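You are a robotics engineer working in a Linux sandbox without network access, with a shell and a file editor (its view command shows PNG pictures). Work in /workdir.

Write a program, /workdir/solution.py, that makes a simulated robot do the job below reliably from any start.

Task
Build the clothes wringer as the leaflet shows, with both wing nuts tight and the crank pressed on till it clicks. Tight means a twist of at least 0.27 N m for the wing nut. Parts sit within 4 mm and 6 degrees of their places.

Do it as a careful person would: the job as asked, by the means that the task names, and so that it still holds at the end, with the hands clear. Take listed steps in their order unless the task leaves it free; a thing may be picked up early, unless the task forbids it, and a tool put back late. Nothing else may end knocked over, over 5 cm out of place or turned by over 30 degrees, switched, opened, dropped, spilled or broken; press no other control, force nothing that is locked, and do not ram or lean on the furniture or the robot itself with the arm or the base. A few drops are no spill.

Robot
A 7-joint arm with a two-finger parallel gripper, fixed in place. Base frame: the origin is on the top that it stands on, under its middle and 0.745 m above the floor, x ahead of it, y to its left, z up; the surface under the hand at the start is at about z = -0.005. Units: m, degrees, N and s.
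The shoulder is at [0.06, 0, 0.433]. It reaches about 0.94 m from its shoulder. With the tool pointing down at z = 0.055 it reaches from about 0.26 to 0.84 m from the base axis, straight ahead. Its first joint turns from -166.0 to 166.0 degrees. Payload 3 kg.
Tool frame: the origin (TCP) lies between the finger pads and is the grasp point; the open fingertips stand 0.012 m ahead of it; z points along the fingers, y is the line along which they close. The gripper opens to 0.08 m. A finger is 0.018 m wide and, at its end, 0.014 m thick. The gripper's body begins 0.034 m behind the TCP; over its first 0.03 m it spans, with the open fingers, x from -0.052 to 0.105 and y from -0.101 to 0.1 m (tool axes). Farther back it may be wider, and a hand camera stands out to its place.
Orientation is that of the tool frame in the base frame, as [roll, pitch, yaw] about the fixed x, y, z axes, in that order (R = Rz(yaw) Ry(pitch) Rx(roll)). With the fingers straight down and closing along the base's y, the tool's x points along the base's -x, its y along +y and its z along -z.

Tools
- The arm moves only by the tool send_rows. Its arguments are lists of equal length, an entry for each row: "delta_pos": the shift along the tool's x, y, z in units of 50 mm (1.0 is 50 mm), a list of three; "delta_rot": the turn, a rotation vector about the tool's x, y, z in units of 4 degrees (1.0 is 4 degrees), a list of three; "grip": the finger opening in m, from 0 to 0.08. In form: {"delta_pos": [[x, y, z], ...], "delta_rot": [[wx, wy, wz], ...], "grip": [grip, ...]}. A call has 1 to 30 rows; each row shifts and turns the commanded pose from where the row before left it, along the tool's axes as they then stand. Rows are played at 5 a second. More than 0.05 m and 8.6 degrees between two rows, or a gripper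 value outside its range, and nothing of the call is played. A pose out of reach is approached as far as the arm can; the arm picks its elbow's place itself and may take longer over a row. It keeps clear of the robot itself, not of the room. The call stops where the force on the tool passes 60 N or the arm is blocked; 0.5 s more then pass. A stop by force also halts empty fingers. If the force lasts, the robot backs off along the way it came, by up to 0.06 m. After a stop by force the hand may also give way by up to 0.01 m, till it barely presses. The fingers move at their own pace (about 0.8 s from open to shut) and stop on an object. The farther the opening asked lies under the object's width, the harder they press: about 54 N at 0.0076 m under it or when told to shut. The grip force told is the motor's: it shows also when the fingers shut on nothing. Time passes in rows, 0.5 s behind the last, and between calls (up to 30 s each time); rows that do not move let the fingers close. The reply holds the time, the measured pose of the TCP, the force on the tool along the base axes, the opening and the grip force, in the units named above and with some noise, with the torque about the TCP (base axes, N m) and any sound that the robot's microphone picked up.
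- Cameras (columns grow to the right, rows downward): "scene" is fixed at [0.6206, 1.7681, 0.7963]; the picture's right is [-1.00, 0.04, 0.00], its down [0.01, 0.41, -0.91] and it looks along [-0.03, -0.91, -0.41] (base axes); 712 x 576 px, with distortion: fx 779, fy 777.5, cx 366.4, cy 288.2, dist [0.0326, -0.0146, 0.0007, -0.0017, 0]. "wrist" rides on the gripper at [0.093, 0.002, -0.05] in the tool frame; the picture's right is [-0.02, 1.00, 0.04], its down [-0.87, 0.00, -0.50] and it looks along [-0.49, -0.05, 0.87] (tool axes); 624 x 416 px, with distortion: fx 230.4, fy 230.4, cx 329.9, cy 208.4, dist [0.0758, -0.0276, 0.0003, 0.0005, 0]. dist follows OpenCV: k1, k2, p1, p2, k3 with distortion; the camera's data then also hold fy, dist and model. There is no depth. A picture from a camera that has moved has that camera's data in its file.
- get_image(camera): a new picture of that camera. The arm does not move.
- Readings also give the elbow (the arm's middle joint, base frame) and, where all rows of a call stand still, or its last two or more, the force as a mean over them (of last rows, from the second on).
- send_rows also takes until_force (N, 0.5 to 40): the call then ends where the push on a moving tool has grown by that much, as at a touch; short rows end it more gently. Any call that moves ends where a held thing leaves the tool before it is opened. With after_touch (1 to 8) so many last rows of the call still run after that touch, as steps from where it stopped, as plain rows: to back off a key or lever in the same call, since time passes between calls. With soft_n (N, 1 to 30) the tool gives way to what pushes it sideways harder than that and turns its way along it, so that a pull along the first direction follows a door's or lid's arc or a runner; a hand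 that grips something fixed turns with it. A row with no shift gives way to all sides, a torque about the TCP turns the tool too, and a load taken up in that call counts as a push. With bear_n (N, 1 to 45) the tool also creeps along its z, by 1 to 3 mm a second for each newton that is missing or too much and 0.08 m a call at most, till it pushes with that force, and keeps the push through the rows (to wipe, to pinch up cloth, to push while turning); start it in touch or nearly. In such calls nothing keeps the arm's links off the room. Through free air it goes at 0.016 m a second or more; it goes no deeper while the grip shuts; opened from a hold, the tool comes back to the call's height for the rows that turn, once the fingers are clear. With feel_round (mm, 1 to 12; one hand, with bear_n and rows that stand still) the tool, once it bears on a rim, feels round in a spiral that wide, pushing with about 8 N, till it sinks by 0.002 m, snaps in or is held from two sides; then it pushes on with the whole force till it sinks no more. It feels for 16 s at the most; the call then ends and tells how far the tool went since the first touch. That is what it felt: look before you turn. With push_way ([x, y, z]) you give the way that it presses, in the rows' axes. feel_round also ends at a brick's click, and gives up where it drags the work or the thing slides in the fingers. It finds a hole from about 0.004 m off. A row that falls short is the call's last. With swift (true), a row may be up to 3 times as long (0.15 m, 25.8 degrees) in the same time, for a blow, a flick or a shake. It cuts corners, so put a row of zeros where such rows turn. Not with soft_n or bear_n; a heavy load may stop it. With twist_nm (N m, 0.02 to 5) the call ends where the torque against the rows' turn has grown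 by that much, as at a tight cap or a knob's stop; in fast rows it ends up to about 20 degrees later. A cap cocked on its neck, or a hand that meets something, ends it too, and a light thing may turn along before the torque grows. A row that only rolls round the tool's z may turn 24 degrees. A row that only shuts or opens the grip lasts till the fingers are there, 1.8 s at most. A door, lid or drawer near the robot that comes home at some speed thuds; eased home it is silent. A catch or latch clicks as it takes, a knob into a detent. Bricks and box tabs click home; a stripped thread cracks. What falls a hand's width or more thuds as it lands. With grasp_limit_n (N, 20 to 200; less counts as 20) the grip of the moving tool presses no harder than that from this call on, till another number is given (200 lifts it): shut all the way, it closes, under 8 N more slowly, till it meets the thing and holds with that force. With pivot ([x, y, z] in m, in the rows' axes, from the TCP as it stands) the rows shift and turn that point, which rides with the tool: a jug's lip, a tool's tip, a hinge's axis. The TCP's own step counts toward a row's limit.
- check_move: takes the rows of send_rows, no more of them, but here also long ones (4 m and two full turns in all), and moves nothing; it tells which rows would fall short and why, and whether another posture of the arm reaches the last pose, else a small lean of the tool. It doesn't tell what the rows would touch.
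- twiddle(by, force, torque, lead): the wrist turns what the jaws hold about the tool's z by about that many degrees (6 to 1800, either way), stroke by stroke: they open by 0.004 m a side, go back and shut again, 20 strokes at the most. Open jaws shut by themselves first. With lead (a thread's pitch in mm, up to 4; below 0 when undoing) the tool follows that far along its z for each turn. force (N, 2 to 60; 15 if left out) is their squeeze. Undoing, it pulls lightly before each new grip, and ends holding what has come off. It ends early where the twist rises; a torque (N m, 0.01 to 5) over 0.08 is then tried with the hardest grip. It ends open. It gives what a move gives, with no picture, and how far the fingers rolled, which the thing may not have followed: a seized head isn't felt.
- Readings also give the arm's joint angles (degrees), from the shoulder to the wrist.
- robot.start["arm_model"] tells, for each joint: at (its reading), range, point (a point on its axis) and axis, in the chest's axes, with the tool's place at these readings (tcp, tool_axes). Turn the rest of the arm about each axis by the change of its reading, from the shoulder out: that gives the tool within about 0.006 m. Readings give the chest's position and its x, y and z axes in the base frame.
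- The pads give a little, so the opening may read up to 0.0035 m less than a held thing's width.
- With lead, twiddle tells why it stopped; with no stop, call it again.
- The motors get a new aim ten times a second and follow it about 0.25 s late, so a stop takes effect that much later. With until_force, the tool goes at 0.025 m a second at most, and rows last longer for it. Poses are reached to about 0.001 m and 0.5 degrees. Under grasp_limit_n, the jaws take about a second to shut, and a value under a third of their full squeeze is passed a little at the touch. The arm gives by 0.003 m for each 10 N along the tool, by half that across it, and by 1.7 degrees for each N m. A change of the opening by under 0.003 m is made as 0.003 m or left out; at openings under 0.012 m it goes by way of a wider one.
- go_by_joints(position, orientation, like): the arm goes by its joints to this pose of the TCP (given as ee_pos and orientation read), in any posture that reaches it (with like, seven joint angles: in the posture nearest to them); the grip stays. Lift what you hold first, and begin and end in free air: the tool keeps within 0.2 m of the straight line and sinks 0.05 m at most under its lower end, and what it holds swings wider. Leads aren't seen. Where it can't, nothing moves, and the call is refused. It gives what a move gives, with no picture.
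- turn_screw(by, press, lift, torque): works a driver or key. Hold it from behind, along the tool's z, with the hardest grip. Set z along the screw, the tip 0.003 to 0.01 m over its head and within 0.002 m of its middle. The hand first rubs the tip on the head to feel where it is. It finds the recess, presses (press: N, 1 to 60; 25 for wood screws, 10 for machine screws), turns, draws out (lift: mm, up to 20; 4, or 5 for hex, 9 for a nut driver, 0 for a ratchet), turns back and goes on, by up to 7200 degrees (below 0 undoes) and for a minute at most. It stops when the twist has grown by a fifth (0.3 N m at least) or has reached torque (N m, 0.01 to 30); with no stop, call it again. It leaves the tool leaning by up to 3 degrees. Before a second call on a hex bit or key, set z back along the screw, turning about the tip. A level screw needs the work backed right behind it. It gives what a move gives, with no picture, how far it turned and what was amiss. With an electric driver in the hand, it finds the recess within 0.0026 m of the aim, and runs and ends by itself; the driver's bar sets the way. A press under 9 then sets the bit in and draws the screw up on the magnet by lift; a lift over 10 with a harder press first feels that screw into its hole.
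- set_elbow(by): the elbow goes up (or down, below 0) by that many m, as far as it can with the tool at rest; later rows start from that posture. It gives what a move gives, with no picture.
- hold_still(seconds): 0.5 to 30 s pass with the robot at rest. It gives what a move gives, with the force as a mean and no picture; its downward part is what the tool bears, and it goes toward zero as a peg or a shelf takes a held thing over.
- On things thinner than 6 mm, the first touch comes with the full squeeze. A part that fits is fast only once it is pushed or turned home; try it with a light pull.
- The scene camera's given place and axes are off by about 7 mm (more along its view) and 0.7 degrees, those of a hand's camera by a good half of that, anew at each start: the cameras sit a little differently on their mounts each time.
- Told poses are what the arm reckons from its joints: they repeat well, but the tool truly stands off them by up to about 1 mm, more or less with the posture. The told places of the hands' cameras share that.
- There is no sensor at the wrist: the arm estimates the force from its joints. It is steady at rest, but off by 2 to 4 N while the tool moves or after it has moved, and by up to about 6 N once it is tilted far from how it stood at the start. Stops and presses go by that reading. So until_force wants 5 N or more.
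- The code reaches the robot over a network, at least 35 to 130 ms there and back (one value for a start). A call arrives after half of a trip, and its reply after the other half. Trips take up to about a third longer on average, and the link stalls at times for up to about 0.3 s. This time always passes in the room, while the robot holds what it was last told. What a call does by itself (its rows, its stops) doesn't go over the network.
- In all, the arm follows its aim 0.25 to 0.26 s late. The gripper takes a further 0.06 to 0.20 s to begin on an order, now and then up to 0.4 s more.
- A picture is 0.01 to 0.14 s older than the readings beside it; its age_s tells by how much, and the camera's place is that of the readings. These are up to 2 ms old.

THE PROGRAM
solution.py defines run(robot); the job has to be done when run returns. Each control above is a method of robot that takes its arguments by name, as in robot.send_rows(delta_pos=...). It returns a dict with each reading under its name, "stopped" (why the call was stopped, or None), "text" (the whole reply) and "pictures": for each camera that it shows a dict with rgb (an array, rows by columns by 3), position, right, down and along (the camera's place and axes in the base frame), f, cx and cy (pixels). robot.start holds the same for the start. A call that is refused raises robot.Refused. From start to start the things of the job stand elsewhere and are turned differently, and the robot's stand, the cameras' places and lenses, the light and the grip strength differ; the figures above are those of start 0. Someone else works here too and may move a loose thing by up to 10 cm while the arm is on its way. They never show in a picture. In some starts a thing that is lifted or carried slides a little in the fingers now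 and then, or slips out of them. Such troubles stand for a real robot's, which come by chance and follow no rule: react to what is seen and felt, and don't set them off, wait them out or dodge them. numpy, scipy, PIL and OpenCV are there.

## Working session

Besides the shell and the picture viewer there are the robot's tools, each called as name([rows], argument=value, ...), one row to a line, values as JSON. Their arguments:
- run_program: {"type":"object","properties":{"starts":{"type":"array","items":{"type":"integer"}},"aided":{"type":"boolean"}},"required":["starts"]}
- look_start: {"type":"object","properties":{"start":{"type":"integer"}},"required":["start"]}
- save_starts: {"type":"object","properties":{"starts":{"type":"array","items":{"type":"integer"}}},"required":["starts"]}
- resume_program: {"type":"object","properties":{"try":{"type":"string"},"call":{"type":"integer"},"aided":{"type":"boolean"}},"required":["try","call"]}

Start 0 reads:
time: 0.0
ee_pos: [0.4936, 0.2636, 0.3036]
orientation: [-180.0, 0.0, -180.0]
ft_force: [0.0, 0.0, 0.0]
moment: [0.0, 0.0, 0.0]
opening: 0.08
grip_force: 0.1
joint angles: [30.8, 3.8, 0.5, 134.6, 0.0, 41.6, 31.4]
elbow: [0.1479, 0.0531, 0.7429]
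chest position: [0.0, -0.0, 0.4331]
chest axes: [[1.0, 0.0003, 0.0], [-0.0003, 1.0, 0.0], [0.0, 0.0, 1.0]]
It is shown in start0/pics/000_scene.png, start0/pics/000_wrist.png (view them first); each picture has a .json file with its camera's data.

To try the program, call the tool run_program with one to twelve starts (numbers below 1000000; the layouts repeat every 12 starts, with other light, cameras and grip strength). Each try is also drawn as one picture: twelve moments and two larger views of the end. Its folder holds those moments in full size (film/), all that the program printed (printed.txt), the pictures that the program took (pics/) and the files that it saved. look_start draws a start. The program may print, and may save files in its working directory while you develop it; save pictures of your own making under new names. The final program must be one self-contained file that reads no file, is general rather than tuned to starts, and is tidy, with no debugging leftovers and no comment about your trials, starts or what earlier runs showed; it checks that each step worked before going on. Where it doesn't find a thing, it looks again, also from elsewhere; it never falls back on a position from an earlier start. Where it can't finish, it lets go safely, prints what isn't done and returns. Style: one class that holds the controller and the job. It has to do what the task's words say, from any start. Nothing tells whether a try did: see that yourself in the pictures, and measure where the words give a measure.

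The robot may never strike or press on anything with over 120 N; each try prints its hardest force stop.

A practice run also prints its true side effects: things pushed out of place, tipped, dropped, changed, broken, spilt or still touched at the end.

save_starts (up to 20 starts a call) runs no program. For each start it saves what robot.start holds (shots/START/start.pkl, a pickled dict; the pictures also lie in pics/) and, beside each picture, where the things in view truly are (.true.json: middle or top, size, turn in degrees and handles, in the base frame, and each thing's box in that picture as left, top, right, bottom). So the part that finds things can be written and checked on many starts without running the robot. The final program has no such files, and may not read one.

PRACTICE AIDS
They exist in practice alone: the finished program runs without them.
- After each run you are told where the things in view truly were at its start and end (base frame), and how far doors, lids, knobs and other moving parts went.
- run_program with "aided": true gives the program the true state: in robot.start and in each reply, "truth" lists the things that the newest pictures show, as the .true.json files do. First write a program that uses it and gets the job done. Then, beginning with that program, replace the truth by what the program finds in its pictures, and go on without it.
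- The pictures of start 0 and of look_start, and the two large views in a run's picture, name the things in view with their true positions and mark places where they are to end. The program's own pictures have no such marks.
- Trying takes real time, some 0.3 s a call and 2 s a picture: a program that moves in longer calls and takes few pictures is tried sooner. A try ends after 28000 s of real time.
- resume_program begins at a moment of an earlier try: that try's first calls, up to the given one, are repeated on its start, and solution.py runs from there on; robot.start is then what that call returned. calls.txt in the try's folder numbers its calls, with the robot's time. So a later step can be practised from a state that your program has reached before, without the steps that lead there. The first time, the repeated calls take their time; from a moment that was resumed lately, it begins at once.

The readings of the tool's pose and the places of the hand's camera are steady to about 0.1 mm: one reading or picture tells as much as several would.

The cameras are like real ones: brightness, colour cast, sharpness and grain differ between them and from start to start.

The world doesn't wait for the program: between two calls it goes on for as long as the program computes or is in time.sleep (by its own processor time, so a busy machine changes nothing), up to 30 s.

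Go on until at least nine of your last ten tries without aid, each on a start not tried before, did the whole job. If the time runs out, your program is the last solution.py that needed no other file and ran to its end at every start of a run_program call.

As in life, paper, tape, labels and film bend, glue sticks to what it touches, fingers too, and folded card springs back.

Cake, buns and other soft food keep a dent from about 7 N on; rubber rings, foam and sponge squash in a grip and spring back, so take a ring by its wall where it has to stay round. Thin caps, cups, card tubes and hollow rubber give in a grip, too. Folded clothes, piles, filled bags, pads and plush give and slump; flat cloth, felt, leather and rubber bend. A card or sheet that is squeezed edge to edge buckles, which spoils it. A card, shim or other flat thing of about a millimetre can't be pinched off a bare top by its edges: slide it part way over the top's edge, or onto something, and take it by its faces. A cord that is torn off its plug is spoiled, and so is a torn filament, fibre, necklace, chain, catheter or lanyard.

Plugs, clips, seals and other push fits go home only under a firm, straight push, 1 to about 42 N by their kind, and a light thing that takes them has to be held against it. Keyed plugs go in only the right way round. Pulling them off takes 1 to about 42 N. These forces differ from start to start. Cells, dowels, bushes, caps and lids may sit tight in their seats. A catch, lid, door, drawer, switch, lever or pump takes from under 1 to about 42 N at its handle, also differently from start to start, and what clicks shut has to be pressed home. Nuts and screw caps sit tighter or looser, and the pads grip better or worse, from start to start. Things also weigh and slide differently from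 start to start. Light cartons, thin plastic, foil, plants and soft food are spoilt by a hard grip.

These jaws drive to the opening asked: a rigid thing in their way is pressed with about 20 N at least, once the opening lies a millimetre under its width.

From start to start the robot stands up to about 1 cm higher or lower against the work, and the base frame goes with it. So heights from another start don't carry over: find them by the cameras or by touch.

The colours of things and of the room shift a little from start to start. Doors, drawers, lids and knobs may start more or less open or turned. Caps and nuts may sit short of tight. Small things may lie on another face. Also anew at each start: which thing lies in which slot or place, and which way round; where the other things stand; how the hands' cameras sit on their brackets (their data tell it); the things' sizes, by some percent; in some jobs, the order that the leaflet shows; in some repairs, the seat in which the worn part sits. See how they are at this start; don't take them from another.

```bash
cd /workdir; ls -laR . | head -50; cat start0/pics/*.json; nproc; free -g; python3 -c "import cv2, numpy, scipy; print(cv2.__version__, numpy.__version__, scipy.__version__)"
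```

```text
.:
total 16
drwxr-xr-x  4 agent agent 4096 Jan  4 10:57 .
drwxr-xr-x 22 root  root  4096 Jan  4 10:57 ..
drwxr-xr-x  2 agent agent 4096 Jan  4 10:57 pics
drwxr-xr-x  3 agent agent 4096 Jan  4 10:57 start0

./pics:
total 8
drwxr-xr-x 2 agent agent 4096 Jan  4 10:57 .
drwxr-xr-x 4 agent agent 4096 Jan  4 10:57 ..

./start0:
total 12
drwxr-xr-x 3 agent agent 4096 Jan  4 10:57 .
drwxr-xr-x 4 agent agent 4096 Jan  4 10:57 ..
drwxr-xr-x 2 agent agent 4096 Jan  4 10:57 pics

./start0/pics:
total 1040
drwxr-xr-x 2 agent agent   4096 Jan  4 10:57 .
drwxr-xr-x 3 agent agent   4096 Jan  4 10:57 ..
-rw-r--r-- 1 agent agent    275 Jan  1  1970 000_scene.json
-rw-r--r-- 1 agent agent 589686 Jan  1  1970 000_scene.png
-rw-r--r-- 1 agent agent    273 Jan  1  1970 000_wrist.json
-rw-r--r-- 1 agent agent 455153 Jan  1  1970 000_wrist.png
{"position": [0.6206, 1.7681, 0.7963], "right": [-0.9994, 0.0352, 0.0], "down": [0.0144, 0.4098, -0.9121], "along": [-0.0321, -0.9115, -0.41], "f": 779.0, "cx": 366.4, "cy": 288.2, "fy": 777.5, "dist": [0.0326, -0.0146, 0.0007, -0.0017, 0], "model": "radial", "age_s": 0.098}{"position": [0.4006, 0.265, 0.354], "right": [0.0211, 0.9988, -0.0431], "down": [0.8689, 0.003, 0.495], "along": [0.4945, -0.0479, -0.8679], "f": 230.4, "cx": 329.9, "cy": 208.4, "fy": 230.4, "dist": [0.0758, -0.0276, 0.0003, 0.0005, 0], "model": "radial", "age_s": 0.029}2
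               total        used        free      shared  buff/cache   available
Mem:               3           0           3           0           0           3
Swap:              0           0           0
4.12.0 2.3.5 1.16.1
```

View /workdir/start0/pics/000_scene.png

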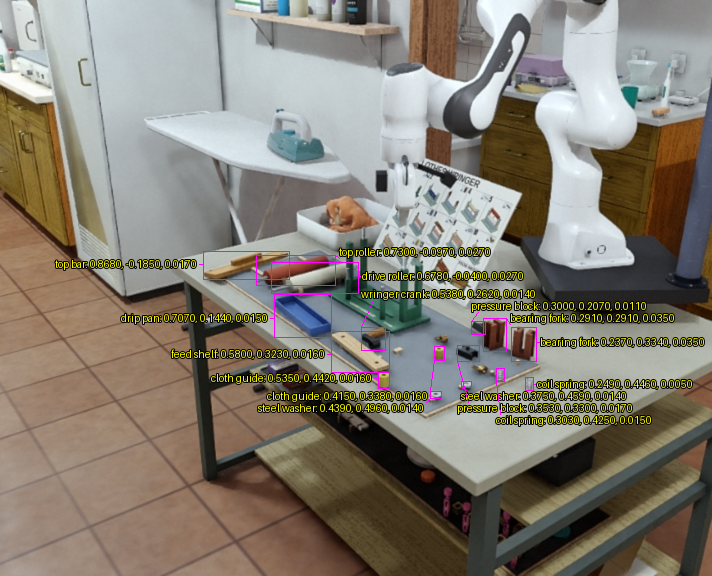

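View /workdir/start0/pics/000_wrist.png

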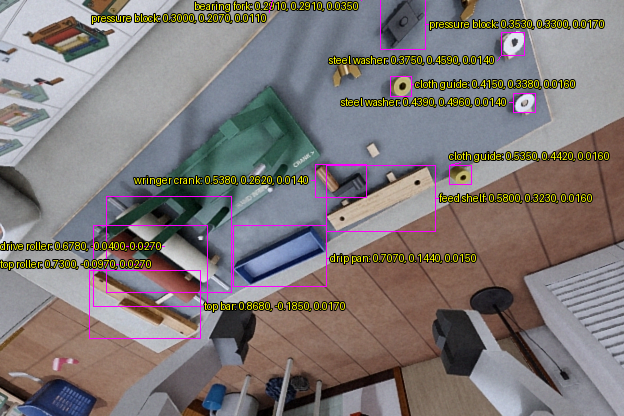

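save_starts(starts=[0,1,2,3,4,5,6,7,8,9,10,11])

```text
shots/0: start.pkl, pics/000_scene.true.json, pics/000_wrist.true.json
shots/1: start.pkl, pics/000_scene.true.json, pics/000_wrist.true.json
shots/2: start.pkl, pics/000_scene.true.json, pics/000_wrist.true.json
shots/3: start.pkl, pics/000_scene.true.json, pics/000_wrist.true.json
shots/4: start.pkl, pics/000_scene.true.json, pics/000_wrist.true.json
shots/5: start.pkl, pics/000_scene.true.json, pics/000_wrist.true.json
shots/6: start.pkl, pics/000_scene.true.json, pics/000_wrist.true.json
shots/7: start.pkl, pics/000_scene.true.json, pics/000_wrist.true.json
shots/8: start.pkl, pics/000_scene.true.json, pics/000_wrist.true.json
shots/9: start.pkl, pics/000_scene.true.json, pics/000_wrist.true.json
shots/10: start.pkl, pics/000_scene.true.json, pics/000_wrist.true.json
shots/11: start.pkl, pics/000_scene.true.json, pics/000_wrist.true.json
```

```bash
cd /workdir; ls -R shots | head -40; ls pics | head; cat shots/0/*.true.json | head -100
```

```text
shots:
0
1
10
11
2
3
4
5
6
7
8
9

shots/0:
pics
start.pkl

shots/0/pics:
000_scene.json
000_scene.png
000_scene.true.json
000_wrist.json
000_wrist.png
000_wrist.true.json

shots/1:
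pics
start.pkl

shots/1/pics:
000_scene.json
000_scene.png
000_scene.true.json
000_wrist.json
000_wrist.png
000_wrist.true.json

shots/10:
picscat: 'shots/0/*.true.json': No such file or directory
```

```bash
cd /workdir; python3 -c "
import json,pickle
for c in ['scene','wrist']:
    d=json.load(open(f'shots/0/pics/000_{c}.true.json'))
    print(type(d))
    if isinstance(d,dict):
        for k,v in d.items():
            if isinstance(v,list):
                print(k)
                for x in v: print('  ',x)
            else: print(k,v)
    else:
        for x in d: print(x)
s=pickle.load(open('shots/0/start.pkl','rb'))
for k,v in s.items():
    if k!='pictures': print(k,v)
for k,v in s['pictures'].items(): print(k,{a:(b if a!='rgb' else b.shape) for a,b in v.items()})
"
```

```text
<class 'dict'>
time_s 0.0
things
   {'name': 'drip pan', 'centre': [0.707, 0.144, 0.015], 'size': [0.183, 0.054, 0.021], 'yaw': 120.0, 'tilt': 0, 'foot_top_z': [0.004, 0.026], 'box': [274, 294, 331, 337]}
   {'name': 'drive roller', 'centre': [0.678, -0.04, 0.027], 'size': [0.038, 0.038, 0.256], 'yaw': -55.0, 'tilt': 90, 'foot_top_z': [0.006, 0.049], 'box': [271, 262, 358, 293]}
   {'name': 'top roller', 'centre': [0.73, -0.097, 0.027], 'size': [0.038, 0.038, 0.237], 'yaw': -55.0, 'tilt': 90, 'foot_top_z': [0.006, 0.049], 'box': [256, 255, 335, 285]}
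   {'name': 'top bar', 'centre': [0.868, -0.185, 0.017], 'size': [0.241, 0.055, 0.029], 'yaw': 44.0, 'tilt': 10, 'foot_top_z': [-0.005, 0.039], 'box': [203, 251, 289, 279]}
   {'name': 'feed shelf', 'centre': [0.58, 0.323, 0.016], 'size': [0.176, 0.034, 0.009], 'yaw': -60.0, 'tilt': 0, 'foot_top_z': [0.012, 0.021], 'box': [331, 331, 389, 372]}
   {'name': 'bearing fork', 'centre': [0.291, 0.291, 0.035], 'size': [0.024, 0.04, 0.061], 'yaw': -57.0, 'tilt': 0, 'foot_top_z': [0.004, 0.065], 'box': [483, 318, 506, 351]}
   {'name': 'pressure block', 'centre': [0.3, 0.207, 0.011], 'size': [0.024, 0.04, 0.025], 'yaw': 29.0, 'tilt': 26, 'foot_top_z': [-0.005, 0.028], 'box': [471, 321, 485, 334]}
   {'name': 'coil spring', 'centre': [0.249, 0.446, 0.005], 'size': [0.015, 0.015, 0.021], 'yaw': 77.0, 'tilt': 0, 'foot_top_z': [-0.005, 0.016], 'box': [525, 377, 533, 390]}
   {'name': 'cloth guide', 'centre': [0.535, 0.442, 0.016], 'size': [0.021, 0.021, 0.023], 'yaw': 93.0, 'tilt': 0, 'foot_top_z': [0.004, 0.027], 'box': [378, 372, 389, 388]}
   {'name': 'steel washer', 'centre': [0.375, 0.459, 0.014], 'size': [0.021, 0.021, 0.003], 'yaw': -73.0, 'tilt': 0, 'foot_top_z': [0.012, 0.015], 'box': [461, 381, 471, 387]}
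   {'name': 'bearing fork', 'centre': [0.237, 0.334, 0.035], 'size': [0.024, 0.04, 0.061], 'yaw': -123.0, 'tilt': 0, 'foot_top_z': [0.004, 0.065], 'box': [511, 327, 536, 361]}
   {'name': 'pressure block', 'centre': [0.353, 0.33, 0.017], 'size': [0.024, 0.04, 0.025], 'yaw': 44.0, 'tilt': 0, 'foot_top_z': [0.004, 0.029], 'box': [457, 345, 479, 361]}
   {'name': 'coil spring', 'centre': [0.303, 0.425, 0.015], 'size': [0.015, 0.015, 0.021], 'yaw': -110.0, 'tilt': 0, 'foot_top_z': [0.004, 0.026], 'box': [496, 368, 504, 381]}
   {'name': 'cloth guide', 'centre': [0.415, 0.338, 0.016], 'size': [0.021, 0.021, 0.023], 'yaw': 105.0, 'tilt': 0, 'foot_top_z': [0.004, 0.027], 'box': [434, 346, 444, 360]}
   {'name': 'steel washer', 'centre': [0.439, 0.496, 0.014], 'size': [0.021, 0.021, 0.003], 'yaw': -51.0, 'tilt': 0, 'foot_top_z': [0.012, 0.015], 'box': [430, 391, 441, 398]}
   {'name': 'wringer crank', 'centre': [0.538, 0.262, 0.014], 'size': [0.056, 0.02, 0.065], 'yaw': -54.0, 'tilt': 90, 'foot_top_z': [0.003, 0.025], 'box': [361, 327, 385, 350]}
<class 'dict'>
time_s 0.0
things
   {'name': 'drip pan', 'centre': [0.707, 0.144, 0.015], 'size': [0.183, 0.054, 0.021], 'yaw': 120.0, 'tilt': 0, 'foot_top_z': [0.004, 0.026], 'box': [233, 225, 326, 286]}
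   {'name': 'drive roller', 'centre': [0.678, -0.04, 0.027], 'size': [0.038, 0.038, 0.256], 'yaw': -55.0, 'tilt': 90, 'foot_top_z': [0.006, 0.049], 'box': [106, 196, 231, 292]}
   {'name': 'top roller', 'centre': [0.73, -0.097, 0.027], 'size': [0.038, 0.038, 0.237], 'yaw': -55.0, 'tilt': 90, 'foot_top_z': [0.006, 0.049], 'box': [93, 225, 207, 306]}
   {'name': 'top bar', 'centre': [0.868, -0.185, 0.017], 'size': [0.241, 0.055, 0.029], 'yaw': 44.0, 'tilt': 10, 'foot_top_z': [-0.005, 0.039], 'box': [89, 270, 200, 338]}
   {'name': 'feed shelf', 'centre': [0.58, 0.323, 0.016], 'size': [0.176, 0.034, 0.009], 'yaw': -60.0, 'tilt': 0, 'foot_top_z': [0.012, 0.021], 'box': [326, 165, 435, 231]}
   {'name': 'bearing fork', 'centre': [0.291, 0.291, 0.035], 'size': [0.024, 0.04, 0.061], 'yaw': -57.0, 'tilt': 0, 'foot_top_z': [0.004, 0.065], 'box': [365, -31, 376, -20]}
   {'name': 'pressure block', 'centre': [0.3, 0.207, 0.011], 'size': [0.024, 0.04, 0.025], 'yaw': 29.0, 'tilt': 26, 'foot_top_z': [-0.005, 0.028], 'box': [273, -31, 315, -5]}
   {'name': 'coil spring', 'centre': [0.249, 0.446, 0.005], 'size': [0.015, 0.015, 0.021], 'yaw': 77.0, 'tilt': 0, 'foot_top_z': [-0.005, 0.016]}
   {'name': 'cloth guide', 'centre': [0.535, 0.442, 0.016], 'size': [0.021, 0.021, 0.023], 'yaw': 93.0, 'tilt': 0, 'foot_top_z': [0.004, 0.027], 'box': [449, 165, 471, 184]}
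   {'name': 'steel washer', 'centre': [0.375, 0.459, 0.014], 'size': [0.021, 0.021, 0.003], 'yaw': -73.0, 'tilt': 0, 'foot_top_z': [0.012, 0.015], 'box': [501, 32, 524, 55]}
   {'name': 'bearing fork', 'centre': [0.237, 0.334, 0.035], 'size': [0.024, 0.04, 0.061], 'yaw': -123.0, 'tilt': 0, 'foot_top_z': [0.004, 0.065]}
   {'name': 'pressure block', 'centre': [0.353, 0.33, 0.017], 'size': [0.024, 0.04, 0.025], 'yaw': 44.0, 'tilt': 0, 'foot_top_z': [0.004, 0.029], 'box': [380, -5, 425, 49]}
   {'name': 'coil spring', 'centre': [0.303, 0.425, 0.015], 'size': [0.015, 0.015, 0.021], 'yaw': -110.0, 'tilt': 0, 'foot_top_z': [0.004, 0.026]}
   {'name': 'cloth guide', 'centre': [0.415, 0.338, 0.016], 'size': [0.021, 0.021, 0.023], 'yaw': 105.0, 'tilt': 0, 'foot_top_z': [0.004, 0.027], 'box': [390, 76, 411, 96]}
   {'name': 'steel washer', 'centre': [0.439, 0.496, 0.014], 'size': [0.021, 0.021, 0.003], 'yaw': -51.0, 'tilt': 0, 'foot_top_z': [0.012, 0.015], 'box': [513, 93, 535, 112]}
   {'name': 'wringer crank', 'centre': [0.538, 0.262, 0.014], 'size': [0.056, 0.02, 0.065], 'yaw': -54.0, 'tilt': 90, 'foot_top_z': [0.003, 0.025], 'box': [315, 164, 366, 197]}
stopped None
text time: 0.0
ee_pos: [0.4936, 0.2636, 0.3036]
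orientation: [-180.0, 0.0, -180.0]
ft_force: [0.0, 0.0, 0.0]
moment: [0.0, 0.0, 0.0]
opening: 0.08
grip_force: 0.1
joint angles: [30.8, 3.8, 0.5, 134.6, 0.0, 41.6, 31.4]
elbow: [0.1479, 0.0531, 0.7429]
chest position: [0.0, -0.0, 0.4331]
chest axes: [[1.0, 0.0003, 0.0], [-0.0003, 1.0, 0.0], [0.0, 0.0, 1.0]]
time 0.0
ee_pos [0.4936, 0.2636, 0.3036]
orientation [-180.0, 0.0, -180.0]
ft_force [0.0, 0.0, 0.0]
moment [0.0, 0.0, 0.0]
opening 0.08
grip_force 0.1
joint angles [30.8, 3.8, 0.5, 134.6, 0.0, 41.6, 31.4]
elbow [0.1479, 0.0531, 0.7429]
chest position [0.0, -0.0, 0.4331]
chest axes [[1.0, 0.0003, 0.0], [-0.0003, 1.0, 0.0], [0.0, 0.0, 1.0]]
arm_model {'at': [30.76, 3.76, 0.52, 134.64, -0.04, 41.62, 31.37], 'range': [[-164.0, 164.0], [-99.0, 99.0], [-164.0, 164.0], [6.0, 174.0], [-164.0, 164.0], [-33.0, 179.0], [-209.0, 119.0]], 'point': [[0.06, 0.0, 0.0], [0.06, 0.0, 0.0], [0.0778, 0.0106, 0.3154], [0.1482, 0.0533, 0.3099], [0.4187, 0.2179, 0.0776], [0.4187, 0.2179, 0.0776], [0.4939, 0.2636, -0.0295]], 'axis': [[0.0, 0.0, 1.0], [-0.5114, 0.8593, 0.0], [0.0564, 0.0336, 0.9978], [-0.5192, 0.8547, 0.0006], [0.5672, 0.3451, -0.7478], [-0.5196, 0.8544, 0.0002], [-0.0004, 0.0, -1.0]], 'slides': [False, False, False, False, False, False, False], 'tcp': [0.4938, 0.2636, -0.1295], 'tool_axes': [[-1.0, 0.0011, 0.0004], [0.0011, 1.0, 0.0], [-0.0004, 0.0, -1.0]]}
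scene {'position': array([0.6206, 1.7681, 0.7963]), 'right': array([-0.9994,  0.0352,  0.    ]), 'down': array([ 0.0144,  0.4098, -0.9121]), 'along': array([-0.0321, -0.9115, -0.41  ]), 'f': 779.0, 'cx': 366.4, 'cy': 288.2, 'fy': 777.5, 'dist': array([ 0.0326, -0.0146,  0.0007, -0.0017,  0.    ]), 'model': 'radial', 'age_s': 0.098, 'rgb': (576, 712, 3)}
wrist {'position': array([0.4006, 0.265 , 0.354 ]), 'right': array([ 0.0211,  0.9988, -0.0431]), 'down': array([0.8689, 0.003 , 0.495 ]), 'along': array([ 0.4945, -0.0479, -0.8679]), 'f': 230.4, 'cx': 329.9, 'cy': 208.4, 'fy': 230.4, 'dist': array([ 0.0758, -0.0276,  0.0003,  0.0005,  0.    ]), 'model': 'radial', 'age_s': 0.029, 'rgb': (416, 624, 3)}
```

```bash
cd /workdir; mkdir -p v; python3 -c "
from PIL import Image
for c in ['scene','wrist']:
  for g in range(2):
    ims=[Image.open(f'shots/{i}/pics/000_{c}.png') for i in range(6*g,6*g+6)]
    print([i.size for i in ims])
    w,h=ims[0].size
    M=Image.new('RGB',(w*3,h*2))
    for i,im in enumerate(ims): M.paste(im,((i%3)*w,(i//3)*h))
    M.save(f'v/{c}{g}.png')
"
```

```text
[(712, 576), (712, 576), (712, 576), (712, 576), (712, 576), (712, 576)]
[(712, 576), (712, 576), (712, 576), (712, 576), (712, 576), (712, 576)]
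[(624, 416), (624, 416), (624, 416), (624, 416), (624, 416), (624, 416)]
[(624, 416), (624, 416), (624, 416), (624, 416), (624, 416), (624, 416)]
```

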